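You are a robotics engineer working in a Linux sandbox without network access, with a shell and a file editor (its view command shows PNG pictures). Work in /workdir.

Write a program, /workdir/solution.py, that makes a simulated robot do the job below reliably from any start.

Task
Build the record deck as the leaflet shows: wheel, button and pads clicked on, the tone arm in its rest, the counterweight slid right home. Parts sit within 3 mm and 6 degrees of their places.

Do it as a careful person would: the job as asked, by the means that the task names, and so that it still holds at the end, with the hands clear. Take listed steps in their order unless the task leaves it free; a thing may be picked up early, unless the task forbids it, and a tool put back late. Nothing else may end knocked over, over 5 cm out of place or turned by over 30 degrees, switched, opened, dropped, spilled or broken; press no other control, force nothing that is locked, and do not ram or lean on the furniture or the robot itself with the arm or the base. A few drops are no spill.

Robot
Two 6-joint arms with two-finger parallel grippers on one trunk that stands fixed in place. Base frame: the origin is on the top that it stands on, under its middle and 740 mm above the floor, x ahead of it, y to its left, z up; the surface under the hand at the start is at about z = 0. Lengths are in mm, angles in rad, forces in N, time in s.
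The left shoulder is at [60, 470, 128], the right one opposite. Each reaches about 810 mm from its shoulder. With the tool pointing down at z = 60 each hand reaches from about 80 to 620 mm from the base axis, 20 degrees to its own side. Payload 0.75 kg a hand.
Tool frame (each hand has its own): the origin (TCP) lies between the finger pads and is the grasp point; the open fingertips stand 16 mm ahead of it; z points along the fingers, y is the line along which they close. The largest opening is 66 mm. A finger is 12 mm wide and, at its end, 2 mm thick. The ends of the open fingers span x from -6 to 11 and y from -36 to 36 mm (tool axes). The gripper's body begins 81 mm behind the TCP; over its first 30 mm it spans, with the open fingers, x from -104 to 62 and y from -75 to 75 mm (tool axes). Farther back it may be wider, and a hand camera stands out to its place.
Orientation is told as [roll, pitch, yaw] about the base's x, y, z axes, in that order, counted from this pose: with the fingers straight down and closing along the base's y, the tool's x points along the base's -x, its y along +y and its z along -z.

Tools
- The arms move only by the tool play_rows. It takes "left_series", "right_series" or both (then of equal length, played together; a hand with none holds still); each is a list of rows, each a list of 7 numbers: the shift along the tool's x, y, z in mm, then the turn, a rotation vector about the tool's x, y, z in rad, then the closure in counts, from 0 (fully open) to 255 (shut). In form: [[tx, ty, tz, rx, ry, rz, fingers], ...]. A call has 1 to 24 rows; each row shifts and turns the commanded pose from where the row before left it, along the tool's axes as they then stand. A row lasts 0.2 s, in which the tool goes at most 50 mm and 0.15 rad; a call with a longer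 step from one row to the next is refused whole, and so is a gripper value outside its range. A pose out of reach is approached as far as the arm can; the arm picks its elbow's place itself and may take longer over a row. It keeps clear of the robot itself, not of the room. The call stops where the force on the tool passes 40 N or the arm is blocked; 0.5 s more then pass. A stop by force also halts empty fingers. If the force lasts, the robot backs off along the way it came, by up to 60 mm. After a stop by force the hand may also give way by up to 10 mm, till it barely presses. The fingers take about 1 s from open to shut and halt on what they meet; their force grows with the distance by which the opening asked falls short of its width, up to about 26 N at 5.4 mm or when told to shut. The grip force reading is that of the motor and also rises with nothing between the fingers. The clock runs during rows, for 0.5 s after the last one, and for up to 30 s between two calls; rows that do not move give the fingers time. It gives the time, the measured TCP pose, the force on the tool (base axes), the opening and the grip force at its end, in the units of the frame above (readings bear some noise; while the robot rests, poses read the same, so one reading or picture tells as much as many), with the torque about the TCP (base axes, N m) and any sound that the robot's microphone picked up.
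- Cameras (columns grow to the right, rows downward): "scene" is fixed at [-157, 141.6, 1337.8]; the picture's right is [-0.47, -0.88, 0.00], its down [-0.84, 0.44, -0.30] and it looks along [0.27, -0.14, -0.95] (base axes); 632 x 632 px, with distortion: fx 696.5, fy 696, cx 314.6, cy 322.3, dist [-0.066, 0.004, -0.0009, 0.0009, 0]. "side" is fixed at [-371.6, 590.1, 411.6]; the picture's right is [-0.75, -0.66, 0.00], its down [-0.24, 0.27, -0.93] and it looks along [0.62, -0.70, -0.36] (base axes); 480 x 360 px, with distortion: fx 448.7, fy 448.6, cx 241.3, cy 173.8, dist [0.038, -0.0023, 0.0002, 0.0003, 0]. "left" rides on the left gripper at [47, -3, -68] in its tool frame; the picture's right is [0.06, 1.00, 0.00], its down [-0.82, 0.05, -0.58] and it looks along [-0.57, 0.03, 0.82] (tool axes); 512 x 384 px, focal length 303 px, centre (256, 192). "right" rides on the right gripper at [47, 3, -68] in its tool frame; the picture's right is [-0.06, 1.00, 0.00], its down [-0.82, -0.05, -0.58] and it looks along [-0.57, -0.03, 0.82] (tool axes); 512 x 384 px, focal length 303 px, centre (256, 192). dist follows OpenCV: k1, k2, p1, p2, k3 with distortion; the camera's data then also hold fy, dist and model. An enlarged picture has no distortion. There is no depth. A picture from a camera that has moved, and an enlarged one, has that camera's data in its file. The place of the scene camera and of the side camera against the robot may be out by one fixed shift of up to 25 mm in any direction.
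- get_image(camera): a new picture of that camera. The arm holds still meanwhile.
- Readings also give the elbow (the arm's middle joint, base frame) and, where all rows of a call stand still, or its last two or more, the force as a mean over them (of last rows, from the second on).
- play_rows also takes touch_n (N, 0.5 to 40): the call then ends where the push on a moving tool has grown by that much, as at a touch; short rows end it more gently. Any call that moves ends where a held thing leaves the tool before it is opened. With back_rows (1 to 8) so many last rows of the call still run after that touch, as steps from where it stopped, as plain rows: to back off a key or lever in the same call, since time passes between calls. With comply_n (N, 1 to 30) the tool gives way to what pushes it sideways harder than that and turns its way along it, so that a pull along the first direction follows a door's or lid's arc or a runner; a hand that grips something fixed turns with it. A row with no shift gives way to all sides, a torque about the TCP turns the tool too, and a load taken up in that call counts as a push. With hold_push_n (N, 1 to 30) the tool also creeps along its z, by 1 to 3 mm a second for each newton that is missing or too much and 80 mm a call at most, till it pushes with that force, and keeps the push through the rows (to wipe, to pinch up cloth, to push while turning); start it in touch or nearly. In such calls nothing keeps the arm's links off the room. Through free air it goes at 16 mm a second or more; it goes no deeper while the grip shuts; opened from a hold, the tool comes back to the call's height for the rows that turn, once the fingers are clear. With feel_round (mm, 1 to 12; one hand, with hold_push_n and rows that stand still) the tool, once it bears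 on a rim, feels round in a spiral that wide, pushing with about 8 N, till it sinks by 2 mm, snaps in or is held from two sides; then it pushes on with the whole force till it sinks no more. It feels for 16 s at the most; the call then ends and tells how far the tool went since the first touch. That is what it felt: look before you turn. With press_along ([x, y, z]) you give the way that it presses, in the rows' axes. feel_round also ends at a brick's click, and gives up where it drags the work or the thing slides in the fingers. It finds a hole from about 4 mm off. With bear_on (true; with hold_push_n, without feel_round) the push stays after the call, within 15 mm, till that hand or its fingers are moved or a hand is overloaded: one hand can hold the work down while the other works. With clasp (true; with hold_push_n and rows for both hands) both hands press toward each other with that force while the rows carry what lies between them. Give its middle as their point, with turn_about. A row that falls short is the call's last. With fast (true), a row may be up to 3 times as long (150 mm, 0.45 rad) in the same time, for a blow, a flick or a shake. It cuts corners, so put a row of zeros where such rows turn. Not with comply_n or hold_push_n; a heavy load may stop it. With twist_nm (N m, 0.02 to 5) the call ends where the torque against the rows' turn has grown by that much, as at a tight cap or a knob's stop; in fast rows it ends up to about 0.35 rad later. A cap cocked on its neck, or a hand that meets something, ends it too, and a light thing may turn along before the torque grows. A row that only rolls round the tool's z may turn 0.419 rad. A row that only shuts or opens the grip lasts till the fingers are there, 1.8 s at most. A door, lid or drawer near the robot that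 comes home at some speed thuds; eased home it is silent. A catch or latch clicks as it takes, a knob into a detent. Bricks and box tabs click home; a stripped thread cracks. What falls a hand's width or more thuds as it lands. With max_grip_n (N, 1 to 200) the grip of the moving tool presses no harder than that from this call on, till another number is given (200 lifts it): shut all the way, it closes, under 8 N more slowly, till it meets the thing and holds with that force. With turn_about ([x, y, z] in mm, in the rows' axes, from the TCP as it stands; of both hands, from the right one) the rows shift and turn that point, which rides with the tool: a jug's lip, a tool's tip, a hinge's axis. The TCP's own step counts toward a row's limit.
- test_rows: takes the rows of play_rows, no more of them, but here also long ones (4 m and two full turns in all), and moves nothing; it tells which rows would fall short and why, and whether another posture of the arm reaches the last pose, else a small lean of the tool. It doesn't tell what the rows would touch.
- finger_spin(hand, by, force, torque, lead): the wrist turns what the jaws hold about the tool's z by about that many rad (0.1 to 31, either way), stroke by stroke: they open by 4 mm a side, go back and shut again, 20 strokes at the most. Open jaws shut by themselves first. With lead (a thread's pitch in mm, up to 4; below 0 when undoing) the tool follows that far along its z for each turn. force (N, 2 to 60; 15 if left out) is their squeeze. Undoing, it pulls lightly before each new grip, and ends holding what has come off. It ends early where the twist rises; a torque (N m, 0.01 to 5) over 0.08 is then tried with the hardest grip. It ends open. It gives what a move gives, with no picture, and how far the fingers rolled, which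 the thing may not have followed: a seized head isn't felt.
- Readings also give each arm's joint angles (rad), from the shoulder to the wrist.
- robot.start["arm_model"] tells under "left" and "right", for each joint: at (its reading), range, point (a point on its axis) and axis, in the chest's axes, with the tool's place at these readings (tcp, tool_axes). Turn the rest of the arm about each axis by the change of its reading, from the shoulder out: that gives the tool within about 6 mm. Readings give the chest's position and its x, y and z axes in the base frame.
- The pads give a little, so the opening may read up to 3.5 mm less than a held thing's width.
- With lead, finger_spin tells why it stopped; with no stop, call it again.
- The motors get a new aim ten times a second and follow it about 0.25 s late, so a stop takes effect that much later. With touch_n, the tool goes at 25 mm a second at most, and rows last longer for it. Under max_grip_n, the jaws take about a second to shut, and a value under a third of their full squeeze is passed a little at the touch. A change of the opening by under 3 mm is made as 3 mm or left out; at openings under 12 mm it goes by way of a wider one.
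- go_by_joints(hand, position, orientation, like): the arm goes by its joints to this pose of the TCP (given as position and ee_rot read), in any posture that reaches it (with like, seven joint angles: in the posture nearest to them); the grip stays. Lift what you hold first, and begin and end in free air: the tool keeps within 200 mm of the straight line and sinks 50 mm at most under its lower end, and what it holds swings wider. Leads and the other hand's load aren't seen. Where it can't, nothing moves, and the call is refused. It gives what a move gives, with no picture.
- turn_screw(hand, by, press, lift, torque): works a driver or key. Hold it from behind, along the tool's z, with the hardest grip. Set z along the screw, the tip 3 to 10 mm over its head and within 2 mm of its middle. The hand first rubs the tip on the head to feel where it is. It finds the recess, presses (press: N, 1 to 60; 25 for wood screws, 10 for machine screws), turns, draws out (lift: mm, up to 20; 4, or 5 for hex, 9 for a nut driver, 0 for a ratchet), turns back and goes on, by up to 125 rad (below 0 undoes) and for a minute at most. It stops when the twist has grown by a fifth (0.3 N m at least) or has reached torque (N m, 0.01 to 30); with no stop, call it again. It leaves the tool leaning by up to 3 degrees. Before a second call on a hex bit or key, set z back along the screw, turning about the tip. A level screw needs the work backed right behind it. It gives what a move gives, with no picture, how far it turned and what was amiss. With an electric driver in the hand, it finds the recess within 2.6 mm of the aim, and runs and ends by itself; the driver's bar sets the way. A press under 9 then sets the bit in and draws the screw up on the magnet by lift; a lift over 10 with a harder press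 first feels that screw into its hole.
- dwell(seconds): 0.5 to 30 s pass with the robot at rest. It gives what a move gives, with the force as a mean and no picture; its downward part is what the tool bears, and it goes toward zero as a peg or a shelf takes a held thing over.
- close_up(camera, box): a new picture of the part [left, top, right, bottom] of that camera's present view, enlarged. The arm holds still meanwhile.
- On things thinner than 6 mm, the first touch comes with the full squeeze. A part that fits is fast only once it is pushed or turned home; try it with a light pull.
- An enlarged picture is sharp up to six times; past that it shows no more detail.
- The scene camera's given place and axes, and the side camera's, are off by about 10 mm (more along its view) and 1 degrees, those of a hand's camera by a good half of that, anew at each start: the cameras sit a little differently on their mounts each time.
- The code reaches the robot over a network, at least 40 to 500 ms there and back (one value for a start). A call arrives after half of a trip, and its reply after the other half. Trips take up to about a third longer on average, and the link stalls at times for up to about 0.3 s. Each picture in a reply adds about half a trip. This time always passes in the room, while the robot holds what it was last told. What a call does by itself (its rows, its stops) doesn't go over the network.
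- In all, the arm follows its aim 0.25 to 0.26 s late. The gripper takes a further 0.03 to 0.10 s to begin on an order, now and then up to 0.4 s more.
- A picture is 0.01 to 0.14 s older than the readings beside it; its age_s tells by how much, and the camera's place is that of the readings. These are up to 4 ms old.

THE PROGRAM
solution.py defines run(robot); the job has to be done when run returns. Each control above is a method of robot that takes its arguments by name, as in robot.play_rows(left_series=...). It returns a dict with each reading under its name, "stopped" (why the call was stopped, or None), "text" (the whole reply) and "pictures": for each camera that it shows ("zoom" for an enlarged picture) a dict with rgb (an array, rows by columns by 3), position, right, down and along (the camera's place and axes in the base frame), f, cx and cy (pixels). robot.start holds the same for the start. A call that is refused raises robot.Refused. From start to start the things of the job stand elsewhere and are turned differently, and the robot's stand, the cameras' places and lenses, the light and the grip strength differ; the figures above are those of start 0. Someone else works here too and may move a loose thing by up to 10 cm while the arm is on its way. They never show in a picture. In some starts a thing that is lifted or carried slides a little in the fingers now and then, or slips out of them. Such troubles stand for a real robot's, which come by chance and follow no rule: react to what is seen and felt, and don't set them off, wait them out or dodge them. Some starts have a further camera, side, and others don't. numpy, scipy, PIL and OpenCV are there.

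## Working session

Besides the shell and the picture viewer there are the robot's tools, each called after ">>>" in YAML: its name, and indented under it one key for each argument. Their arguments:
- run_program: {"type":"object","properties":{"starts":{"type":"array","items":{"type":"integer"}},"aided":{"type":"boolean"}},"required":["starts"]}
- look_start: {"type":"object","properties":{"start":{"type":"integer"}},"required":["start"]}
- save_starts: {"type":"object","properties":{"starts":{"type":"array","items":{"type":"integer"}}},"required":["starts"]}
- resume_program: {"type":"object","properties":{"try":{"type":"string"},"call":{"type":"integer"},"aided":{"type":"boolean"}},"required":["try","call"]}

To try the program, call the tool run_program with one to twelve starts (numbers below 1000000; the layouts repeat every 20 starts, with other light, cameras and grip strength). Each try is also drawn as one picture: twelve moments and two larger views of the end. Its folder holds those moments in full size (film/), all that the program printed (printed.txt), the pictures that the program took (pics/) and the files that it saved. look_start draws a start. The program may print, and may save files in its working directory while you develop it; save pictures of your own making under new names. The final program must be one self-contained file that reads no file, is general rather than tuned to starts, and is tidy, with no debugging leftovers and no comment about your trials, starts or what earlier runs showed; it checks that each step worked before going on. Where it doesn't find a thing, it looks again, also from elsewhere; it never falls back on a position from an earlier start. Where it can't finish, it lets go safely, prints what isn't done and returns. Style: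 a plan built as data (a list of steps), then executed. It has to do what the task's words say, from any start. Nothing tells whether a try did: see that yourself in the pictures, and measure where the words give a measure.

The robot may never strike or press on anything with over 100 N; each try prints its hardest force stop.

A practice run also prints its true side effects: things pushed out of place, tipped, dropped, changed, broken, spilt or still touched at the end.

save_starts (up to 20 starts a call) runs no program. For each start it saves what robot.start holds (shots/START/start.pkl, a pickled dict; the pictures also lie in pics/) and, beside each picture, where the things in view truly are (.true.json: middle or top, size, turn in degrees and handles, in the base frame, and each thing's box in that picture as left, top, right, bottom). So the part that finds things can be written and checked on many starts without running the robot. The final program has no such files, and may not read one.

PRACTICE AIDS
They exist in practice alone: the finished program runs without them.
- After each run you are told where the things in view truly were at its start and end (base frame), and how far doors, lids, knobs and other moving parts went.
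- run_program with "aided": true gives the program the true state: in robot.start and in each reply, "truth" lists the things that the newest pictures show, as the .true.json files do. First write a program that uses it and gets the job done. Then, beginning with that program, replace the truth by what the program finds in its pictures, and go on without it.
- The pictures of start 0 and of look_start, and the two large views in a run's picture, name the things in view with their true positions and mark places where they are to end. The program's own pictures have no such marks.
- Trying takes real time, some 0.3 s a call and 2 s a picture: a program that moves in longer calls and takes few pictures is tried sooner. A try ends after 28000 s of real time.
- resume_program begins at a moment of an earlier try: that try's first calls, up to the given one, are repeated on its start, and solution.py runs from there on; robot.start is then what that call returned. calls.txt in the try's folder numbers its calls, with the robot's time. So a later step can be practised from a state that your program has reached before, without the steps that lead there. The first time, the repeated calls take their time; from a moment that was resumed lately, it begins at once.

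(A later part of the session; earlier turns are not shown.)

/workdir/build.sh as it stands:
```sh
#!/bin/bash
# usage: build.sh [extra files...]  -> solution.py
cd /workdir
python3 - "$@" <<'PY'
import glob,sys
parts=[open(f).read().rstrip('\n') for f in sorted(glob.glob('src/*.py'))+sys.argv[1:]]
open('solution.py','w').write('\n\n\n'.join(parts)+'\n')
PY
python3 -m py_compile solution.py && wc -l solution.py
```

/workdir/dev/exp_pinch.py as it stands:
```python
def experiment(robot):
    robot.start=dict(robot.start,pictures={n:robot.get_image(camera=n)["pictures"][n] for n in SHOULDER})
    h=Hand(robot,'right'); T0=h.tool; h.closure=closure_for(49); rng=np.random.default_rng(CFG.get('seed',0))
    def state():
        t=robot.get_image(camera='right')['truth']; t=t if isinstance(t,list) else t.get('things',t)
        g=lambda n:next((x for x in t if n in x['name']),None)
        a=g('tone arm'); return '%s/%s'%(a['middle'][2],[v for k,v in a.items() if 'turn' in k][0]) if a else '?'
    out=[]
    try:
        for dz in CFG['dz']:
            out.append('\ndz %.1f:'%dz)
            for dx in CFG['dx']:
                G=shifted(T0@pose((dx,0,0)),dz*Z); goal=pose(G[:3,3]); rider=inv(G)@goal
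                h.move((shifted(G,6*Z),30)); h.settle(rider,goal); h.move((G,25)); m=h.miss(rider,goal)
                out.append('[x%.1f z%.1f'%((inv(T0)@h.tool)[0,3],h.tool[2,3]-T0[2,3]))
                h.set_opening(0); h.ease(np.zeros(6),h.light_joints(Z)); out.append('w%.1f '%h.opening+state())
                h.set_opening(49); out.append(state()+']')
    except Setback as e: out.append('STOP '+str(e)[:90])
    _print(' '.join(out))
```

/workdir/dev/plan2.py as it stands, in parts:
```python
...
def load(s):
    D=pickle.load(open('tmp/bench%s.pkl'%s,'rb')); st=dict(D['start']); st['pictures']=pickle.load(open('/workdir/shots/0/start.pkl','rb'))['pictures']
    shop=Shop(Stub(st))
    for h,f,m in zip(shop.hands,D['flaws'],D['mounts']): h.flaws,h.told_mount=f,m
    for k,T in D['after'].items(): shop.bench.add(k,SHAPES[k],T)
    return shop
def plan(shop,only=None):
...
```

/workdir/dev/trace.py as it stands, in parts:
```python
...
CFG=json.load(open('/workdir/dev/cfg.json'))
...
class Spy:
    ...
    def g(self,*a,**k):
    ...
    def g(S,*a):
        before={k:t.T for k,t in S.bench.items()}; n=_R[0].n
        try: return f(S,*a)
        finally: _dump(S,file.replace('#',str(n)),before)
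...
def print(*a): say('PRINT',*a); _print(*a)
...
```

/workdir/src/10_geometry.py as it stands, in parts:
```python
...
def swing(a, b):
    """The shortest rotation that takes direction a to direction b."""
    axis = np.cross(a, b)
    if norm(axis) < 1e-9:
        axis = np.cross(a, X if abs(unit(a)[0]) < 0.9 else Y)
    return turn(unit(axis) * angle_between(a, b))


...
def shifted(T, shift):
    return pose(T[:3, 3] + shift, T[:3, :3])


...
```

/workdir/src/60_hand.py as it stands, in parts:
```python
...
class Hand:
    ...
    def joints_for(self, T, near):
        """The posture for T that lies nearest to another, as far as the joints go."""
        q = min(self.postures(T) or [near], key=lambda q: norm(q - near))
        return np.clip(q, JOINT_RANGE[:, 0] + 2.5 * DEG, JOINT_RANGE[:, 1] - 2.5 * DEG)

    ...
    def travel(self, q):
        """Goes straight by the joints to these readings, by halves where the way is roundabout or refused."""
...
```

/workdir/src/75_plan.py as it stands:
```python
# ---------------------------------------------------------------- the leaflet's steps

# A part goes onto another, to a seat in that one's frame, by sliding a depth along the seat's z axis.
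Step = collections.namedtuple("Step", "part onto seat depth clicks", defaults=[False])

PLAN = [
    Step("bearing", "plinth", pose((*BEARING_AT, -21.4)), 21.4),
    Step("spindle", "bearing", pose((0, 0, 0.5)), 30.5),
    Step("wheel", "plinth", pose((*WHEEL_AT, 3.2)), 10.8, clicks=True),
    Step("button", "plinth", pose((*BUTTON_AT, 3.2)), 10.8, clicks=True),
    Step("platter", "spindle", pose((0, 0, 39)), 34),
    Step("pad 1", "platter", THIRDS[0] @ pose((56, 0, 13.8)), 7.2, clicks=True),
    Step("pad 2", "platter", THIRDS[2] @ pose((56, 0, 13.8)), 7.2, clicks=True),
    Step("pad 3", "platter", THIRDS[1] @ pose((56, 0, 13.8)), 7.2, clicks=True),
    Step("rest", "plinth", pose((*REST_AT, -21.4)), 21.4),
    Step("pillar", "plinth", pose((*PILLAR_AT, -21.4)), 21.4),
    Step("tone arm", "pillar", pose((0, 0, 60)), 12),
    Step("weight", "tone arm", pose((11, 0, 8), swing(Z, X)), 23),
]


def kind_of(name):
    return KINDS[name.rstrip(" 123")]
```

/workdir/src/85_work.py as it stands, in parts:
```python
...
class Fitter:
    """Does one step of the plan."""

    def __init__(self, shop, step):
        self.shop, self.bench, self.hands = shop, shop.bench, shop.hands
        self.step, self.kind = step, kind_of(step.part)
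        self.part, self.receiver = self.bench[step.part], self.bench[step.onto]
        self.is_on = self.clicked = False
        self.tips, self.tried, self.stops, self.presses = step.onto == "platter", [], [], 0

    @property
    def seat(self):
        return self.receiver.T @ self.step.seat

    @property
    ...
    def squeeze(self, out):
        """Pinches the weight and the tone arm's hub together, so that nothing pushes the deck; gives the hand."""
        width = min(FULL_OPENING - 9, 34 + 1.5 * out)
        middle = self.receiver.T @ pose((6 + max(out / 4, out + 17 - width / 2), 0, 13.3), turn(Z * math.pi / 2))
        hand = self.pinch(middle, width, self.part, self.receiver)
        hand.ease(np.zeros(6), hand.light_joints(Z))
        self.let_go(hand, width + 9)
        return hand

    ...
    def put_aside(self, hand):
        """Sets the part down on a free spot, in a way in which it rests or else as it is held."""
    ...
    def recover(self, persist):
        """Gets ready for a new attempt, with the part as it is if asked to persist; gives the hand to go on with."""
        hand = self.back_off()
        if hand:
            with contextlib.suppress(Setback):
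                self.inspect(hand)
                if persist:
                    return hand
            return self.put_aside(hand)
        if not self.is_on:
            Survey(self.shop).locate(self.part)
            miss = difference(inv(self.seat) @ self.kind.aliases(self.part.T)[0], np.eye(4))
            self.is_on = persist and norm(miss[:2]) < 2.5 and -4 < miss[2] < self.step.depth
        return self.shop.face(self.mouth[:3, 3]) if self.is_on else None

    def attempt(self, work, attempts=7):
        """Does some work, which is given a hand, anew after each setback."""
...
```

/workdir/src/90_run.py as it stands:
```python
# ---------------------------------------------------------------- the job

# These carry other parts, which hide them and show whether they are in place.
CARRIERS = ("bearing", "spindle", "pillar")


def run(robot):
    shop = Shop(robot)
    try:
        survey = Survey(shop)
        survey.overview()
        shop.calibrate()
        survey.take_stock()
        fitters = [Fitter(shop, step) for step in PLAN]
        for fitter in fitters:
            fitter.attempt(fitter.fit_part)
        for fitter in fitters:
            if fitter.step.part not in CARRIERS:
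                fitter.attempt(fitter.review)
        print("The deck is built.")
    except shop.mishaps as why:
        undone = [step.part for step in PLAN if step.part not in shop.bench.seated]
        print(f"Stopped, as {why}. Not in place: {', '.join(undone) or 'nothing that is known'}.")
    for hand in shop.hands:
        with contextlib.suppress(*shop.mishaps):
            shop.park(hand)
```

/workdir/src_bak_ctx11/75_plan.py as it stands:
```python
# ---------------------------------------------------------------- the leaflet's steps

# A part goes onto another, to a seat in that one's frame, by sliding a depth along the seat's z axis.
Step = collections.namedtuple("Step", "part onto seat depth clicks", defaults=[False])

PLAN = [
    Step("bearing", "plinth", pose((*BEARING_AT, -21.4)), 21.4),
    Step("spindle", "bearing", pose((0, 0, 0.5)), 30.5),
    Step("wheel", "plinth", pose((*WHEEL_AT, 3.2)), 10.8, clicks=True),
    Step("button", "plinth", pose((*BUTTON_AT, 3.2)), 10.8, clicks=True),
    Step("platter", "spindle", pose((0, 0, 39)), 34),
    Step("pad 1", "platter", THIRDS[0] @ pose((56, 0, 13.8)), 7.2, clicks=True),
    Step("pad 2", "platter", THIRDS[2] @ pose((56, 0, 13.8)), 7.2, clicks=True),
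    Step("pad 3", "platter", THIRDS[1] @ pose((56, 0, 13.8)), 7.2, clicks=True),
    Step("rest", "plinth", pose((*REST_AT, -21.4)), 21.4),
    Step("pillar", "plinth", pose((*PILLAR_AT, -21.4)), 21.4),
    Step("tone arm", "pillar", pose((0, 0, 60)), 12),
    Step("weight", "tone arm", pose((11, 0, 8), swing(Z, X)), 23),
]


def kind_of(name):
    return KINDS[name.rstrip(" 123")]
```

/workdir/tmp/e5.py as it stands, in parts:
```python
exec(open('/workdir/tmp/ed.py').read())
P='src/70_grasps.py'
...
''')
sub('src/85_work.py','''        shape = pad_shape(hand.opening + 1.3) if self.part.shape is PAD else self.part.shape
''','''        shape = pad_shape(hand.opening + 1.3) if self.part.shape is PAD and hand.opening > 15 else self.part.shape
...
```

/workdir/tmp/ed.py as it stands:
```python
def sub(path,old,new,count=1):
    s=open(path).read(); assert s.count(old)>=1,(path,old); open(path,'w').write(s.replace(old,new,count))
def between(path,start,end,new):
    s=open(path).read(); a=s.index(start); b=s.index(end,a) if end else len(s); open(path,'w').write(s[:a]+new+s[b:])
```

>>> resume_program:
  try: "046_start203"
  call: 584
  aided: true

```text
start 203: the program ran to its end; ended at 1022 s after 13 calls; force stops 0; side effects: none; picture: runs/051_start203/film.png
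truly, at the start (base frame, mm): brass bearing middle [161.0, -234.0, 24.0], turned -69.0 degrees; platter spindle middle [417.0, -277.0, 45.0], turned -101.0 degrees; spoked platter middle [340.0, 250.0, 31.0], turned -90.0 degrees; arm pillar middle [321.0, -177.0, 36.0], turned -49.0 degrees; arm rest middle [395.0, -235.0, 44.0], turned -90.0 degrees; silver tone arm middle [306.0, -375.0, 30.0], turned -90.0 degrees; counterweight middle [345.0, -258.0, 19.0], turned 86.0 degrees; drive wheel middle [151.0, -297.0, 14.0], turned -169.0 degrees; cream start button middle [297.0, -258.0, 17.0], turned -128.0 degrees; red record pad middle [221.0, 353.0, 14.0], turned -105.0 degrees; red record pad middle [200.0, 215.0, 14.0], turned -141.0 degrees; red record pad middle [164.0, 162.0, 14.0], turned -161.0 degrees; record deck plinth middle [270.0, -30.0, 26.0], turned -90.0 degrees; leaflet middle [560.0, -30.0, 133.0], turned -90.0 degrees; parts board middle [300.0, -310.0, 17.0], turned -90.0 degrees; parts board middle [300.0, 250.0, 14.0], turned -90.0 degrees
truly, at the end (base frame, mm): brass bearing middle [270.0, 5.0, 32.0], turned -62.0 degrees; platter spindle middle [270.0, 6.0, 52.0], turned 2.0 degrees; spoked platter middle [270.0, 6.0, 66.0], turned -92.0 degrees; arm pillar middle [315.0, -125.0, 52.0], turned -82.0 degrees; arm rest middle [235.0, -125.0, 52.0], turned -87.0 degrees; silver tone arm middle [262.0, -125.0, 84.0], turned -90.0 degrees; counterweight middle [336.0, -125.0, 84.0], turned 90.0 degrees; drive wheel middle [341.0, 76.0, 56.0], turned -96.0 degrees; cream start button middle [191.0, -86.0, 50.0], turned -52.0 degrees; red record pad middle [243.0, 55.0, 75.0], turned -175.0 degrees; red record pad middle [241.0,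 -42.0, 75.0], turned -26.0 degrees; red record pad middle [326.0, 4.0, 75.0], turned 11.0 degrees; record deck plinth middle [270.0, -30.0, 26.0], turned -90.0 degrees; parts board middle [300.0, -311.0, 17.0], turned -90.0 degrees; leaflet middle [562.0, -30.0, 133.0], turned -90.0 degrees; parts board middle [300.0, 250.0, 14.0], turned -90.0 degrees
FAILED                                                                         ~~~~~^^
  File "solution.py", line 2610, in state
    a=g('tone arm'); return '%s/%s'%(a['middle'][2],[v for k,v in a.items() if 'turn' in k][0]) if a else '?'
                                     ~^^^^^^^^^^
KeyError: 'middle'
```

```bash
cd /workdir && python3 - <<'EOF'
exec(open('/workdir/tmp/ed.py').read())
sub('dev/exp_pinch.py',"""return '%s/%s'%(a['middle'][2],[v for k,v in a.items() if 'turn' in k][0]) if a else '?'""","""return '%.0f/%.0f/%.0f'%(a['centre'][2],a['yaw'],g('weight')['centre'][0]) if a else '?'""")
EOF
echo '{"dz":[2,1,0,-1,-2],"dx":[0,3,-3,1.5,-1.5,0]}' > dev/cfg.json; ./build.sh dev/trace.py dev/exp_pinch.py; python3 - <<'EOF'
import pickle
for n,kw,r in pickle.load(open('/workdir/runs/051_start203/calls.pkl','rb')): print(n,r.get('right_position'),r.get('right_gripper_width'))
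EOF
```

```text
2622 solution.py
get_image None None
get_image None None
play_rows [323.6, -117.7, 125.4] 48.8
play_rows [322.5, -119.7, 128.9] 48.8
play_rows [322.2, -118.6, 132.4] 48.8
play_rows [321.6, -118.7, 135.2] 48.8
play_rows [322.0, -118.3, 136.5] 48.8
play_rows [322.1, -118.6, 135.7] 48.8
play_rows [321.7, -118.8, 137.5] 48.8
play_rows [322.6, -118.5, 113.5] 48.8
play_rows [323.1, -117.5, 115.3] 0.0
play_rows [324.3, -116.0, 119.2] 0.0
get_image None None
```

>>> resume_program:
  try: "046_start203"
  call: 584
  aided: true

```text
start 203: the program ran to its end; ended at 1623 s after 392 calls; force stops 0; side effects: none; picture: runs/052_start203/film.png
truly, at the start (base frame, mm): brass bearing middle [161.0, -234.0, 24.0], turned -69.0 degrees; platter spindle middle [417.0, -277.0, 45.0], turned -101.0 degrees; spoked platter middle [340.0, 250.0, 31.0], turned -90.0 degrees; arm pillar middle [321.0, -177.0, 36.0], turned -49.0 degrees; arm rest middle [395.0, -235.0, 44.0], turned -90.0 degrees; silver tone arm middle [306.0, -375.0, 30.0], turned -90.0 degrees; counterweight middle [345.0, -258.0, 19.0], turned 86.0 degrees; drive wheel middle [151.0, -297.0, 14.0], turned -169.0 degrees; cream start button middle [297.0, -258.0, 17.0], turned -128.0 degrees; red record pad middle [221.0, 353.0, 14.0], turned -105.0 degrees; red record pad middle [200.0, 215.0, 14.0], turned -141.0 degrees; red record pad middle [164.0, 162.0, 14.0], turned -161.0 degrees; record deck plinth middle [270.0, -30.0, 26.0], turned -90.0 degrees; leaflet middle [560.0, -30.0, 133.0], turned -90.0 degrees; parts board middle [300.0, -310.0, 17.0], turned -90.0 degrees; parts board middle [300.0, 250.0, 14.0], turned -90.0 degrees
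truly, at the end (base frame, mm): brass bearing middle [270.0, 5.0, 32.0], turned -62.0 degrees; platter spindle middle [270.0, 6.0, 52.0], turned 2.0 degrees; spoked platter middle [270.0, 6.0, 66.0], turned -92.0 degrees; arm pillar middle [315.0, -125.0, 52.0], turned -79.0 degrees; arm rest middle [235.0, -125.0, 52.0], turned -88.0 degrees; silver tone arm middle [261.0, -125.0, 84.0], turned -90.0 degrees; counterweight middle [331.0, -126.0, 84.0], turned 90.0 degrees; drive wheel middle [341.0, 76.0, 56.0], turned -96.0 degrees; cream start button middle [191.0, -86.0, 50.0], turned -52.0 degrees; red record pad middle [243.0, 55.0, 75.0], turned -175.0 degrees; red record pad middle [241.0, -42.0, 75.0], turned -26.0 degrees; red record pad middle [326.0, 4.0, 75.0], turned 11.0 degrees; record deck plinth middle [270.0, -30.0, 26.0], turned -90.0 degrees; parts board middle [300.0, -311.0, 17.0], turned -90.0 degrees; leaflet middle [562.0, -30.0, 133.0], turned -90.0 degrees; parts board middle [300.0, 250.0, 14.0], turned -90.0 degrees

dz 2.0: [x-2.9 z11.6 w0.0 84/-90/336 84/-90/336] [x-0.0 z12.9 w0.0 84/-90/336 84/-90/336] [x-7.2 z12.1 w0.0 84/-90/336 84/-90/336] [x-1.6 z11.9 w0.0 84/-90/336 84/-90/336] [x-4.0 z8.0 w0.0 84/-90/331 84/-90/331] [x-3.5 z12.5 w0.0 84/-90/331 84/-90/331] 
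dz 1.0: [x-3.6 z10.2 w0.0 84/-90/331 84/-90/331] [x-0.1 z10.8 w0.0 84/-90/331 84/-90/331] [x-5.8 z12.1 w0.0 84/-90/331 84/-90/331] [x-2.1 z10.4 w0.0 84/-90/331 84/-90/331] [x-4.3 z10.6 w0.0 84/-90/331 84/-90/331] [x-2.8 z11.5 w0.0 84/-90/331 84/-90/331] 
dz 0.0: [x-3.3 z6.3 w32.7 88/-90/335 84/-90/332] [x0.1 z9.3 w0.0 84/-90/332 84/-90/332] [x-6.2 z12.5 w0.0 84/-90/332 84/-90/332] [x-1.0 z9.1 w0.0 84/-90/332 84/-90/332] [x-4.1 z12.0 w0.0 84/-90/332 84/-90/332] [x-3.3 z12.3 w0.0 84/-90/332 84/-90/332] 
dz -1.0: [x-2.5 z6.9 w0.0 84/-91/332 84/-91/332] [x-0.3 z6.4 w32.2 91/-86/335 85/-91/331] [x-6.6 z11.4 w0.0 85/-91/331 85/-91/331] [x-2.1 z7.9 w0.0 84/-91/332 84/-91/332] [x-3.9 z11.1 w0.0 84/-91/332 84/-91/332] [x-2.6 z9.3 w0.0 84/-91/332 84/-91/332] 
dz -2.0: [x-3.2 z9.5 w0.0 84/-91/332 84/-91/332] [x-0.5 z7.2 w0.0 84/-91/331 84/-91/331] [x-6.1 z10.7 w0.0 84/-91/331 84/-91/331] [x-1.1 z6.2 w32.9 89/-90/335 84/-90/331] [x-5.0 z10.2 w0.0 84/-90/331 84/-90/331] [x-3.2 z5.4 w32.9 88/-91/335 84/-90/331]
```

```bash
cd /workdir && python3 - <<'EOF'
exec(open('/workdir/tmp/ed.py').read())
sub('dev/exp_pinch.py',"rng=np.random.default_rng(CFG.get('seed',0))","h.travel(h.joints_for(shifted(T0,10*Z),h.q))")
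EOF
echo '{"dz":[3,2,1,0,-1],"dx":[0,3,-3,1.5,-1.5,0]}' > dev/cfg.json; ./build.sh dev/trace.py dev/exp_pinch.py
```

```text
2622 solution.py
```

>>> resume_program:
  try: "046_start203"
  call: 584
  aided: true

```text
start 203: the program ran to its end; ended at 1395 s after 297 calls; force stops 0; side effects: none; picture: runs/053_start203/film.png
truly, at the start (base frame, mm): brass bearing middle [161.0, -234.0, 24.0], turned -69.0 degrees; platter spindle middle [417.0, -277.0, 45.0], turned -101.0 degrees; spoked platter middle [340.0, 250.0, 31.0], turned -90.0 degrees; arm pillar middle [321.0, -177.0, 36.0], turned -49.0 degrees; arm rest middle [395.0, -235.0, 44.0], turned -90.0 degrees; silver tone arm middle [306.0, -375.0, 30.0], turned -90.0 degrees; counterweight middle [345.0, -258.0, 19.0], turned 86.0 degrees; drive wheel middle [151.0, -297.0, 14.0], turned -169.0 degrees; cream start button middle [297.0, -258.0, 17.0], turned -128.0 degrees; red record pad middle [221.0, 353.0, 14.0], turned -105.0 degrees; red record pad middle [200.0, 215.0, 14.0], turned -141.0 degrees; red record pad middle [164.0, 162.0, 14.0], turned -161.0 degrees; record deck plinth middle [270.0, -30.0, 26.0], turned -90.0 degrees; leaflet middle [560.0, -30.0, 133.0], turned -90.0 degrees; parts board middle [300.0, -310.0, 17.0], turned -90.0 degrees; parts board middle [300.0, 250.0, 14.0], turned -90.0 degrees
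truly, at the end (base frame, mm): brass bearing middle [270.0, 5.0, 32.0], turned -62.0 degrees; platter spindle middle [270.0, 6.0, 52.0], turned 2.0 degrees; spoked platter middle [270.0, 6.0, 66.0], turned -92.0 degrees; arm pillar middle [315.0, -125.0, 52.0], turned -79.0 degrees; arm rest middle [235.0, -125.0, 52.0], turned -88.0 degrees; silver tone arm middle [262.0, -126.0, 84.0], turned -89.0 degrees; counterweight middle [332.0, -124.0, 84.0], turned 90.0 degrees; drive wheel middle [341.0, 76.0, 56.0], turned -96.0 degrees; cream start button middle [191.0, -86.0, 50.0], turned -52.0 degrees; red record pad middle [243.0, 55.0, 75.0], turned -175.0 degrees; red record pad middle [241.0, -42.0, 75.0], turned -26.0 degrees; red record pad middle [326.0, 4.0, 75.0], turned 11.0 degrees; record deck plinth middle [270.0, -30.0, 26.0], turned -90.0 degrees; parts board middle [300.0, -311.0, 17.0], turned -90.0 degrees; leaflet middle [562.0, -30.0, 133.0], turned -90.0 degrees; parts board middle [300.0, 250.0, 14.0], turned -90.0 degrees

dz 3.0: [x0.5 z4.8 w32.9 85/-90/333 84/-90/333] [x3.0 z2.5 w32.9 85/-90/333 84/-90/333] [x-1.8 z3.3 w32.9 85/-90/333 84/-90/333] [x2.1 z3.2 w32.9 85/-90/333 84/-90/333] [x-1.9 z4.5 w32.9 85/-90/333 84/-90/333] [x1.0 z2.9 w32.9 85/-90/333 84/-90/333] 
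dz 2.0: [x0.2 z2.0 w33.0 85/-90/331 84/-90/331] [x3.4 z3.0 w32.9 85/-90/333 84/-89/333] [x-2.0 z0.2 w33.0 85/-90/332 84/-90/332] [x2.0 z2.0 w32.9 85/-90/332 84/-90/332] [x-1.6 z1.4 w32.9 85/-90/333 84/-90/333] [x0.8 z2.2 w32.9 85/-90/333 84/-90/333] 
dz 1.0: [x0.8 z1.4 w33.0 85/-89/332 84/-89/332] [x3.0 z2.1 w32.9 85/-89/331 85/-88/333] [x-2.1 z1.6 w32.9 85/-88/333 84/-89/333] [x2.4 z2.0 w33.0 85/-89/331 84/-89/332] [x-1.7 z0.6 w33.0 85/-89/332 84/-89/332] [x0.6 z1.2 w32.9 85/-89/332 84/-89/332] 
dz 0.0: [x0.9 z0.2 w33.1 85/-88/333 85/-89/331] [x2.8 z0.1 w33.0 85/-88/333 84/-89/332] [x-2.4 z0.4 w33.0 85/-89/332 84/-89/332] [x1.6 z0.2 w33.1 85/-89/332 85/-89/332] [x-0.8 z0.7 w33.0 85/-89/332 84/-89/332] [x-0.1 z0.4 w33.0 85/-89/332 84/-89/332] 
dz -1.0: [x-0.3 z-0.2 w33.1 85/-89/333 84/-89/333] [x2.3 z-0.2 w33.1 85/-88/334 84/-89/333] [x-3.4 z-0.1 w33.1 85/-89/333 84/-89/333] [x1.0 z-0.1 w33.1 85/-88/332 84/-88/332] [x-1.9 z-0.2 w33.1 86/-88/332 84/-89/333] [x-0.2 z-0.0 w33.0 85/-89/333 84/-89/332]
```

```bash
cd /workdir && cp tmp/final_v1.py solution.py
```

```text
(no output)
```

```bash
cd /workdir && python3 - <<'EOF'
exec(open('/workdir/tmp/ed.py').read())
f='src/85_work.py'
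sub(f,'out + 17 - width / 2), 0, 13.3)','out + 17 - width / 2), 0, 15.3)')
sub(f,'''    """Does one step of the plan."""

    def __init__(self, shop, step):
        self.shop, self.bench, self.hands = shop, shop.bench, shop.hands
        self.step, self.kind = step, kind_of(step.part)
''','''    """Does one step of the plan; it knows the fitters of the earlier steps that it may upset."""

    def __init__(self, shop, step, neighbours=()):
        self.shop, self.bench, self.hands = shop, shop.bench, shop.hands
        self.step, self.kind, self.neighbours = step, kind_of(step.part), neighbours
''')
sub(f,'''            return self.put_aside(hand)
        if not self.is_on:
''','''            return self.put_aside(hand)
        for neighbour in self.neighbours:
            neighbour.attempt(neighbour.review)
        if not self.is_on:
''')
f='src/75_plan.py'
sub(f,'''Step = collections.namedtuple("Step", "part onto seat depth clicks", defaults=[False])''','''# The parts that a step may upset are looked after whenever it meets a setback.
Step = collections.namedtuple("Step", "part onto seat depth clicks upsets", defaults=[False, ()])''')
sub(f,'swing(Z, X)), 23),','swing(Z, X)), 23, upsets=("rest", "tone arm")),')
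f='src/90_run.py'
sub(f,'''        fitters = [Fitter(shop, step) for step in PLAN]
        for fitter in fitters:
            fitter.attempt(fitter.fit_part)
        for fitter in fitters:
            if fitter.step.part not in CARRIERS:
''','''        fitters = {}
        for step in PLAN:
            fitter = fitters[step.part] = Fitter(shop, step, [fitters[name] for name in step.upsets])
            fitter.attempt(fitter.fit_part)
        for name, fitter in fitters.items():
            if name not in CARRIERS:
''')
EOF
cd runs/046_start204/pics && python3 - <<'EOF'
import glob,cv2,numpy as np
fs=sorted(glob.glob('*.png'),key=lambda f:int(f.split('_')[0])); 
fs=[f for f in fs if 105<=int(f.split('_')[0])<=260]
print(len(fs),[f[:3] for f in fs])
EOF
```

```text
36 ['110', '118', '124', '130', '134', '135', '138', '145', '159', '165', '172', '173', '174', '175', '177', '178', '179', '180', '184', '187', '193', '194', '195', '196', '198', '199', '200', '201', '205', '210', '213', '214', '218', '223', '239', '258']
```

```bash
cd /workdir; ls; wc -l src/*; cat build.sh; echo '{"pkl":1,"attempts":6}' > dev/cfg.json
```

```text
L
__pycache__
build.sh
dev
pics
runs
shots
solution.py
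src
src_bak_ctx10
src_bak_ctx11
src_bak_ctx5
src_bak_ctx7
src_bak_ctx8
src_bak_ctx9
start0
tmp
    16 src/00_head.py
    78 src/10_geometry.py
   152 src/20_shapes.py
   248 src/30_views.py
    85 src/40_kinematics.py
   113 src/50_parts.py
   111 src/55_bench.py
   341 src/60_hand.py
    81 src/65_calibration.py
   220 src/70_grasps.py
   245 src/72_search.py
    24 src/75_plan.py
   109 src/80_shop.py
   149 src/82_survey.py
   458 src/85_work.py
    27 src/90_run.py
  2457 total
#!/bin/bash
# usage: build.sh [extra files...]  -> solution.py
cd /workdir
python3 - "$@" <<'PY'
import glob,sys
parts=[open(f).read().rstrip('\n') for f in sorted(glob.glob('src/*.py'))+sys.argv[1:]]
open('solution.py','w').write('\n\n\n'.join(parts)+'\n')
PY
python3 -m py_compile solution.py && wc -l solution.py
```

```bash
cd /workdir; cat src/85_work* src/90_run*
```

```text
# ---------------------------------------------------------------- putting one part in its place

PAD_POINT = np.array([PAD_MIDDLE, 0, 10.0])
SEARCH = np.mgrid[-3.5:3.6:0.25, -3.5:3.6:0.25].reshape(2, -1).T
GIVE = 12.0
LOOSE_PIECES = ("platter", "tone arm")
PRESS_LEANS = np.array([0, 10, -10, 20, -20]) * DEG


def touching(point, rotation, opening):
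    """The tool's pose with this rotation at which the lowest end of its fingertips is at a point."""
    corners = finger_ends(opening).corners @ rotation.T
    return pose(point - corners[corners[:, 2] < corners[:, 2].min() + 0.6].mean(axis=0), rotation)


def likeliest_mouth(stops):
    """Where a mouth truly is, given where a part's end came to a stop: near the low stops, away from the high ones."""
    belief = (1 + (SEARCH ** 2).sum(axis=1) / 2) ** -1.5
    for stop in stops:
        ways = np.linalg.norm(SEARCH - stop[:2], axis=1)
        is_low = stop[2] < np.median([other[2] for other in stops]) - 0.5
        belief *= 0.3 + (ramp(ways, 1.6, 0.6) if is_low else ramp(ways, 0.6, 1.4))
    return SEARCH[belief.argmax()]


class Fitter:
    """Does one step of the plan; it knows the fitters of the earlier steps that it may upset."""

    def __init__(self, shop, step, neighbours=()):
        self.shop, self.bench, self.hands = shop, shop.bench, shop.hands
        self.step, self.kind, self.neighbours = step, kind_of(step.part), neighbours
        self.part, self.receiver = self.bench[step.part], self.bench[step.onto]
        self.is_on = self.clicked = False
        self.tips, self.tried, self.stops, self.presses = step.onto == "platter", [], [], 0

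    @property
    def seat(self):
        return self.receiver.T @ self.step.seat

    @property
    def mouth(self):
        """Where the part's end begins to slide onto its seat."""
        return self.seat @ pose(self.step.depth * Z)

    @property
    def yaw(self):
        """How far the part is turned on its seat."""
        return turn_of(inv(self.seat) @ self.part.T)[2]

    def target(self):
        way_out = self.seat[:3, 2]
        return Station([self.seat @ spin for spin in self.kind.turns], self.bench.relief(self.part), way_out,
                       min(10, self.step.depth - 6) if way_out[2] > 0.9 else 0)

    def fetch(self):
        """Takes the part in a grasp in which it can be seated; it may be set down and taken anew for that."""
        for _ in range(5):
            target = self.target()
            source = Station(self.kind.aliases(self.part.T), target.relief, shunned=self.tried)
            carry, is_direct = next_carry(self.hands, self.kind, source, target)
            if carry is None:
                raise Setback("no hand can take it")
            hand = self.take(carry)
            if hand and is_direct:
                return hand
            if hand:
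                self.set_down(hand, self.kind.aliases(carry.leave.part))
        raise Setback("it can't be turned the right way")

    def take(self, carry):
        """Gives the hand that has taken the part, or None if a close look shows that the grasp won't do."""
        hand, part = carry.hand, self.part
        part.T = carry.take.part
        self.tried.append(carry.take.q)
        hand.set_opening(carry.take.opening)
        self.shop.go(hand, part.T @ carry.grasp.tool @ pose(-HOVER * Z), carry.take.q)
        self.shop.confirm(part, hand)
        if (angle_between(part.T[:3, 2], carry.take.part[:3, 2]) > 20 * DEG
                or Station([shifted(part.T, 2 * Z)], self.bench.relief(part)).hold(hand, carry.grasp) is None):
            return None
        tool = part.T @ carry.grasp.tool
        hand.move((tool @ pose(-16 * Z), 60), (tool, 30))
        hand.set_opening(0)
        if abs(hand.opening + 1.5 - carry.grasp.width) > 3:
            self.let_go(hand, carry.take.opening)
            raise Setback("the fingers didn't close on it")
        hand.load, hand.load_pose = part, inv(hand.tool) @ part.T
        hand.move((shifted(hand.tool, 18 * Z), 25), loose=hand.light_joints(Z))
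        hand.move((shifted(hand.tool, 30 * Z), 60))
        self.inspect(hand, firm=False)
        self.tried.pop()
        self.stops.clear()
        return hand

    def inspect(self, hand, firm=True):
        """Measures how the part sits in the fingers, in which it may have slid or swung."""
        shape = pad_shape(hand.opening + 1.3) if self.part.shape is PAD and hand.opening > 15 else self.part.shape
        view = hand.look(around(apply(hand.held, shape.corners), 9))
        T, axes, pivot = view.tool @ hand.load_pose, np.kron(np.eye(2), view.tool[:3, :3]), apply(view.tool, PAD_POINT)
        slack = axes @ np.diag(np.r_[2, 0.8, 2, np.array([2, 4, 2]) * DEG] ** 2) @ axes.T

        def settled(start, looseness=1.0):
            return fit(shape, start, [view], slack * looseness ** 2, 3 * looseness, 0.5, about=pivot)

        def slid(angle):
            swung = nudged(T, np.r_[0, 0, 0, across * angle * DEG], pivot)
            return slide(shape, [shifted(swung, depth * along + aside * np.cross(across, along))
                                 for depth in (0, -5, 5, 10) for aside in range(-9, 10, 3)], view, 1.8, 0.7)

        across = view.tool[:3, 1]
        along = unit(view.camera[:3, 2] - across * (across @ view.camera[:3, 2]))
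        far = max((settled(slid(angle)) for angle in (0, 9, -9, 19, -19, 30, -30)), key=lambda f: f.evidence)
        rated = [(0, settled(far.T)), (11, settled(T))] + [(12.5, settled(T, 0.1))] * firm
        best = max(rated, key=lambda r: r[0] + r[1].evidence)[1]
        if best.support < 0.3:
            raise Setback("it isn't seen in the fingers")
        hand.load_pose = inv(view.tool) @ best.T
        return best

    def hold_for(self, hand, station):
        hold = len(station.poses) and station.hold(hand, Grasp(inv(hand.load_pose), hand.opening + 1.5, 0))
        if not hold:
            raise Setback("it can't be brought there as it is held")
        return hold

    def set_down(self, hand, poses):
        hold = self.hold_for(hand, Station(poses, self.bench.relief(self.part), Z, 4))
        tool = shifted(hold.part @ inv(hand.load_pose), hold.short * Z)
        self.shop.go(hand, shifted(tool, 40 * Z), hold.q)
        hand.move((shifted(tool, 10 * Z), 60), (tool, 20))
        self.let_go(hand, hold.opening)
        self.part.T = hold.part
        self.shop.confirm(self.part, hand)

    def let_go(self, hand, opening):
        if hand.load:
            self.part.T = hand.held
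        hand.set_opening(opening)
        hand.load = None
        hand.move((hand.tool @ pose(-12 * Z), 30), (hand.tool @ pose(-HOVER * Z), 80))

    def sight(self, hand, hold):
        """Looks past the load at the seat, and notes where the thing that has it stands."""
        mouth, R = self.mouth[:3, 3], (hold.part @ inv(hand.load_pose))[:3, :3]
        relief, body, outlook = self.bench.relief(self.part), hand.body(), hand.outlook()
        for ahead, aside in itertools.product((105, 130, 160), (30, -30, 45, -45, 60, -60, 80, -80)):
            T = pose(mouth - R @ (8, aside, ahead), R)
            if (hand.posture(T, hold.q) is not None and relief.gap(apply(T, body), 11) > 12
                    and outlook.shows(outlook.pixels(apply(inv(T), around(mouth, 7)))).all()):
                break
        else:
            return
        self.shop.go(hand, T, hold.q)
        self.refit(hand, hand.look(), hand.look(around(mouth, 24)))

    def refit(self, hand, *views):
        for view in views if hand.load else ():
            view.cover(self.part.shape, view.tool @ hand.load_pose)
        self.shop.refit(self.receiver, views, self.mouth[:3, 3], hand.load)

    def insert(self, hand):
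        """Slips the part onto its seat, slides it home as far as the fingers have room, and lets go.

        A pad is left loose on its pin, by which it turns the platter back to its place.
        """
        for count in range(8):
            if count % 4 == 0 or self.step.onto in LOOSE_PIECES:
                self.sight(hand, self.hold_for(hand, self.target()))
            hold = self.hold_for(hand, self.target())
            spin, axis = inv(self.seat) @ hold.part, self.seat[:3, 2]
            aim = pose((*likeliest_mouth(self.stops), 0)) @ spin
            self.shop.go(hand, shifted(self.mouth @ aim @ inv(hand.load_pose), 22 * axis), hold.q)
            self.inspect(hand)
            hand.move((shifted(self.mouth @ aim @ inv(hand.load_pose), 6 * axis), 25))
            if self.slip_on(hand, aim):
                break
            hand.move((shifted(hand.tool, 20 * axis), 25))
            self.inspect(hand)
        else:
            raise Setback("it doesn't slip onto its seat")
        self.is_on = True
        if self.tips:
            self.bench.place("platter", self.bench.home("platter"))
            hand.settle(hand.load_pose, self.seat)
        else:
            grip, force = pose(apply(inv(hand.load_pose), PAD_POINT)[2] * Z), 18 if axis[2] > 0.9 else 7
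            end = self.seat @ pose((hold.short or -GIVE * self.step.clicks) * Z) @ spin
            hand.drive(hand.load_pose @ grip, end @ grip, force, not self.kind.is_round)
        self.let_go(hand, hold.opening)

    def slip_on(self, hand, aim):
        """Brings the part's end through the mouth, at a pose in its frame; tells whether it went in.

        The hand goes on, and follows the end sideways, for as long as that sinks.
        """
        with_turn, goal = not self.kind.is_round, self.mouth @ aim
        hand.settle(hand.load_pose, goal, with_turn)
        for stroke in range(8):
            before, is_firm = hand.miss(hand.load_pose, goal), stroke > 0 and not self.tips
            end = goal @ pose((*before[:2] * is_firm / 2, min(-3.5, before[2] - 3)))
            push = min(2 * stroke, 4) * is_firm * (before[2] < 0)
            hand.ease(*hand.correction(hand.load_pose, end, with_turn), rows=9,
                      bend=hand.bend_for(-push * goal[:3, 2], goal[:3, 3]))
            height = hand.miss(hand.load_pose, goal)[2]
            if height < -1.7 - self.tips:
                self.inspect(hand)
                if self.tips:
                    self.refit(hand, hand.look())
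                miss = hand.miss(hand.load_pose, self.mouth @ aim)
                if norm(miss[:2]) > (5 if miss[2] < -3.5 else 2.8) or goal[2, 3] - self.mouth[2, 3] > 4:
                    return False
                if miss[2] < -1.5 - self.tips / 2:
                    return True
            if height > before[2] - 0.15:
                self.stops += [hand.miss(hand.load_pose, self.mouth)] * (not self.tips)
                if stroke >= 2:
                    break
        return False

    def standing_out(self, hand):
        """Measures how the part stands on its seat; gives how far it stands out, or None if it isn't there."""
        step, shape = self.step, self.part.shape
        view = hand.look(around(apply(self.seat, shape.corners), step.depth / 2 + 10))
        if step.onto in LOOSE_PIECES:
            self.refit(hand, hand.look())
        home, axis, hidden = self.seat, self.seat[:3, 2], hidden_by(self.bench.others(self.part))
        slack = spread(0.5, 1.5 * DEG, 1e-4 if self.kind.is_round else 3 * DEG, axis, 2)

        def best_from(starts):
            return max((fit(shape, T, [view], slack, 1.5, 0.6, hidden) for T in starts), key=lambda f: f.evidence)

        best = best_from(shifted(home, out * axis) for out in np.arange(0, step.depth, 2.5))
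        if not self.kind.is_round:
            pitch = 2.5 / np.ptp(shape.corners[:, :2], axis=0).max()
            best = best_from(best.T @ pose(rotation=turn(Z * k * pitch)) for k in range(-3, 4))
        miss = difference(inv(home) @ best.T, np.eye(4))
        if best.support < 0.25 or norm(miss[:2]) > 2 or norm(miss[3:6 if shape is TONE_ARM else 5]) > 4.5 * DEG:
            return None
        self.part.T = home @ pose(miss[2] * Z, turn(miss[5] * Z))
        return miss[2]

    def touches(self, poses, grasps, relief, hands):
        """The cheapest way for one of some hands to bring its empty fingers into one of some grasps, or None."""
        return next(iter(Station(poses, relief, Z, shunned=self.tried).offers(hands, grasps)), None)

    def approach(self, touch, beside=()):
        """Brings a hand to 6 mm above a touch; gives the touched frame in the tool's."""
        if touch is None:
            raise Setback("no hand can press it")
        hand, tool = touch.hand, touch.take.part @ touch.grasp.tool
        self.tried.append(touch.take.q)
        hand.set_opening(touch.take.opening)
        self.shop.go(hand, tool @ pose(-HOVER * Z), touch.take.q, beside)
        hand.move((shifted(tool, 14 * Z), 80), (shifted(tool, 6 * Z), 40))
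        self.tried.pop()
        return inv(touch.grasp.tool)

    @staticmethod
    def withdraw(hand):
        hand.move((shifted(hand.tool, 10 * Z), 40), (shifted(hand.tool, 10 * Z) @ pose(-45 * Z), 80))

    def crown_touch(self, hands, beside=()):
        opening, top = self.kind.crown
        grasps = [Grasp(touching((0, 0, 0), turn(Y * lean) @ TOOL_DOWN, opening), opening - 9, 3 * abs(lean))
                  for lean in PRESS_LEANS]
        spins = HALF_TURNS if self.part.shape is REST else ANY_TURN
        return self.touches([self.part.T @ pose(top * Z) @ spin for spin in spins], grasps,
                            self.bench.relief(self.part, beside=beside), hands)

    def press(self, out, touch, beside=()):
        """Presses on the part with two fingertips till it clicks or goes no farther; gives the hand."""
        rider, hand, crown = self.approach(touch, beside), touch.hand, touch.take.part
        hand.settle(rider, crown)
        hand.heard_click = False
        hand.drive(rider, crown @ pose(-(out + GIVE) * Z), 26)
        self.withdraw(hand)
        return hand

    def press_braced(self, out):
        """Presses a pad while the other hand holds down the rim across from it; gives a hand that looks on."""
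        level = self.bench.home("platter")
        across = heading(self.receiver.T @ self.step.seat) + math.pi
        rim = pose(level[:3, 3], turn(Z * across)) @ pose((82, 0, 13.3))
        grasps = [Grasp(touching((0, 0, 0), turn(Y * lean * DEG) @ turn(Z * spin * DEG) @ TOOL_DOWN, 2), -7,
                        abs(spin) / 90 + (28 - lean) / 6) for lean in (16, 28) for spin in range(-90, 91, 30)]
        pairs = []
        for holder, presser in itertools.permutations(self.hands):
            brace = self.touches([rim], grasps, self.bench.relief(self.receiver), [holder])
            arm = brace and holder.as_things(brace.take.q)
            touch = brace and self.crown_touch([presser], arm)
            if touch:
                pairs.append((brace.cost + touch.cost, brace, touch, arm))
        _, brace, touch, arm = min(pairs, key=lambda pair: pair[0], default=(None,) * 4)
        rider = self.approach(brace)
        brace.hand.settle(rider, rim)
        brace.hand.heard_click = False
        brace.hand.drive(rider, rim, 5)
        brace.hand.stiffen(-14 * Z)
        self.shop.park(self.press(out, touch, arm), arm)
        brace.hand.drive(rider, rim, 5)
        self.withdraw(brace.hand)
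        return self.shop.face(self.mouth[:3, 3])

    def pinch(self, middle, width, *pinched):
        """Closes the fingers along a frame's y axis, their tips at its origin, and opens them again; gives the hand."""
        behind = pose((-FINGER_MIDDLE, 0, -PAD_END))
        grasps = [Grasp(pose(rotation=turn(Y * lean) @ TOOL_DOWN) @ behind, width, abs(lean)) for lean in PRESS_LEANS]
        touch = self.touches([middle @ half for half in HALF_TURNS], grasps, self.bench.relief(*pinched), self.hands)
        rider, hand = self.approach(touch), touch.hand
        hand.settle(rider, touch.take.part)
        hand.move((touch.take.part @ inv(rider), 25))
        hand.set_opening(0)
        return hand

    def squeeze(self, out):
        """Pinches the weight and the tone arm's hub together, so that nothing pushes the deck; gives the hand."""
        width = min(FULL_OPENING - 9, 34 + 1.5 * out)
        middle = self.receiver.T @ pose((6 + max(out / 4, out + 17 - width / 2), 0, 15.3), turn(Z * math.pi / 2))
        hand = self.pinch(middle, width, self.part, self.receiver)
        hand.ease(np.zeros(6), hand.light_joints(Z))
        self.let_go(hand, width + 9)
        return hand

    def square_rest(self):
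        """Turns the rest back to its place by pinching its fork, while it is seen to be off."""
        for _ in range(3):
            if abs(self.yaw) < 2.5 * DEG:
                return
            hand = self.pinch(self.seat @ pose(60 * Z), 20, self.part, self.bench["tone arm"])
            hand.ease(np.zeros(6), hand.light_joints(Z))
            self.let_go(hand, 29)
            self.secure(self.shop.face(self.mouth[:3, 3]))

    def square_platter(self):
        """Turns the platter back to its place by pinching this pad, while it is seen to be off."""
        for _ in range(4):
            yaw = turn_of(inv(self.bench.home("platter")) @ self.receiver.T)[2]
            if abs(yaw) < 1.5 * DEG:
                return
            stroke = float(np.clip(yaw, -12 * DEG, 12 * DEG))
            level = self.bench.home("platter") @ pose(rotation=turn(Z * (yaw - stroke)))
            width = 24 + 2 * abs(stroke) * norm(self.step.seat[:2, 3])
            self.let_go(self.pinch(level @ self.step.seat @ pose(4 * Z), width, self.part), width + 9)
            self.bench.place("platter", level)
            hand = self.shop.face(self.mouth[:3, 3])
            self.refit(hand, hand.look())

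    def is_home(self, out):
        """A part that should click has to be heard or pressed twice, and the weight has to be squeezed."""
        if self.step.clicks:
            return out < 2.2 and (self.clicked or self.presses > 1)
        if self.presses or self.step.part in self.bench.seated:
            return out < 2.2
        return out < 1 and self.kind.crown is not None

    def secure(self, hand):
        """Presses the part till it is home."""
        for is_last in (False, False, False, True):
            self.clicked |= any(either.heard_click for either in self.hands)
            out = self.standing_out(hand)
            if out is None:
                hand = self.shop.face(self.mouth[:3, 3], 150)
                out = self.standing_out(hand)
            if out is None:
                self.is_on = False
                raise Setback("it isn't on its seat")
            if self.is_home(out):
                self.part.T = self.seat @ pose(rotation=turn(self.yaw * Z))
                self.bench.seated[self.step.part] = self.step
                return
            if is_last:
                raise Setback("it doesn't go home")
            if self.tips:
                hand = self.press_braced(out)
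            else:
                hand = self.press(out, self.crown_touch(self.hands)) if self.kind.crown else self.squeeze(out)
            self.presses += 1

    def back_off(self):
        """Draws the hands back after a setback; gives the one that still has the part, or None."""
        keeper = None
        for hand in self.hands:
            hand.anchor()
            if hand.load:
                hand.set_opening(0)
                self.part.T = hand.held
            if hand.load and hand.opening < 3:
                fall = 0 if self.is_on else self.bench.relief(self.part).gap(self.part.corners, 0)
                hand.load, self.part.T = None, shifted(self.part.T, -fall * Z)
            if hand.load and not self.is_on:
                way = self.seat[:3, 2] if norm(hand.held[:3, 3] - self.mouth[:3, 3]) < 12 else Z
                hand.move((shifted(hand.tool, 20 * way), 20), loose=hand.light_joints(way))
                keeper = hand
            elif hand.load or self.bench.relief().gap(apply(hand.tool, hand.body()), 18) < 20:
                self.let_go(hand, hand.opening + 10 * (hand.closure == 255 and hand.opening > 3))
        return keeper

    def put_aside(self, hand):
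        """Sets the part down on a free spot, in a way in which it rests or else as it is held."""
        relief = self.bench.relief(self.part)
        try:
            self.set_down(hand, [A for T in stopovers(relief, hand, self.kind) for A in self.kind.aliases(T)])
        except Setback:
            if hand.load is None:
                raise
            attitudes = [spin @ pose(rotation=hand.held[:3, :3]) for spin in ANY_TURN]
            feet = [np.r_[apply(T, self.kind.middle)[:2], apply(T, self.part.shape.corners)[:, 2].min()]
                    for T in attitudes]
            self.set_down(hand, [shifted(T, spot - foot)
                                 for spot in free_spots(relief, hand, 30) for T, foot in zip(attitudes, feet)])

    def recover(self, persist):
        """Gets ready for a new attempt, with the part as it is if asked to persist; gives the hand to go on with."""
        hand = self.back_off()
        if hand:
            with contextlib.suppress(Setback):
                self.inspect(hand)
                if persist:
                    return hand
            return self.put_aside(hand)
        for neighbour in self.neighbours:
            neighbour.attempt(neighbour.review)
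        if not self.is_on:
            Survey(self.shop).locate(self.part)
            miss = difference(inv(self.seat) @ self.kind.aliases(self.part.T)[0], np.eye(4))
            self.is_on = persist and norm(miss[:2]) < 2.5 and -4 < miss[2] < self.step.depth
        return self.shop.face(self.mouth[:3, 3]) if self.is_on else None

    def attempt(self, work, attempts=7):
        """Does some work, which is given a hand, anew after each setback."""
        for count in range(attempts):
            try:
                return work(self.recover(persist=count % 2 == 1) if count else None)
            except self.shop.mishaps as why:
                print(f"{self.step.part}: {why}")
        with contextlib.suppress(*self.shop.mishaps):
            hand = self.back_off()
            if hand:
                self.put_aside(hand)
        raise Setback(f"the {self.step.part} can't be put in its place")

    def fit_part(self, hand):
        if not self.is_on:
            self.bench.seated.pop(self.step.part, None)
            hand = hand or self.fetch()
            self.clicked, self.presses = False, 0
            for either in self.hands:
                either.heard_click = False
            self.insert(hand)
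        self.secure(hand)

    def review(self, hand):
        """Looks once more whether the part is in its place, and puts that right if it isn't."""
        self.fit_part(hand or (self.shop.face(self.mouth[:3, 3]) if self.is_on else None))
        if self.tips:
            self.square_platter()
        if self.part.shape is REST:
            self.square_rest()
# ---------------------------------------------------------------- the job

# These carry other parts, which hide them and show whether they are in place.
CARRIERS = ("bearing", "spindle", "pillar")


def run(robot):
    shop = Shop(robot)
    try:
        survey = Survey(shop)
        survey.overview()
        shop.calibrate()
        survey.take_stock()
        fitters = {}
        for step in PLAN:
            fitter = fitters[step.part] = Fitter(shop, step, [fitters[name] for name in step.upsets])
            fitter.attempt(fitter.fit_part)
        for name, fitter in fitters.items():
            if name not in CARRIERS:
                fitter.attempt(fitter.review)
        print("The deck is built.")
    except shop.mishaps as why:
        undone = [step.part for step in PLAN if step.part not in shop.bench.seated]
        print(f"Stopped, as {why}. Not in place: {', '.join(undone) or 'nothing that is known'}.")
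    for hand in shop.hands:
        with contextlib.suppress(*shop.mishaps):
            shop.park(hand)
```

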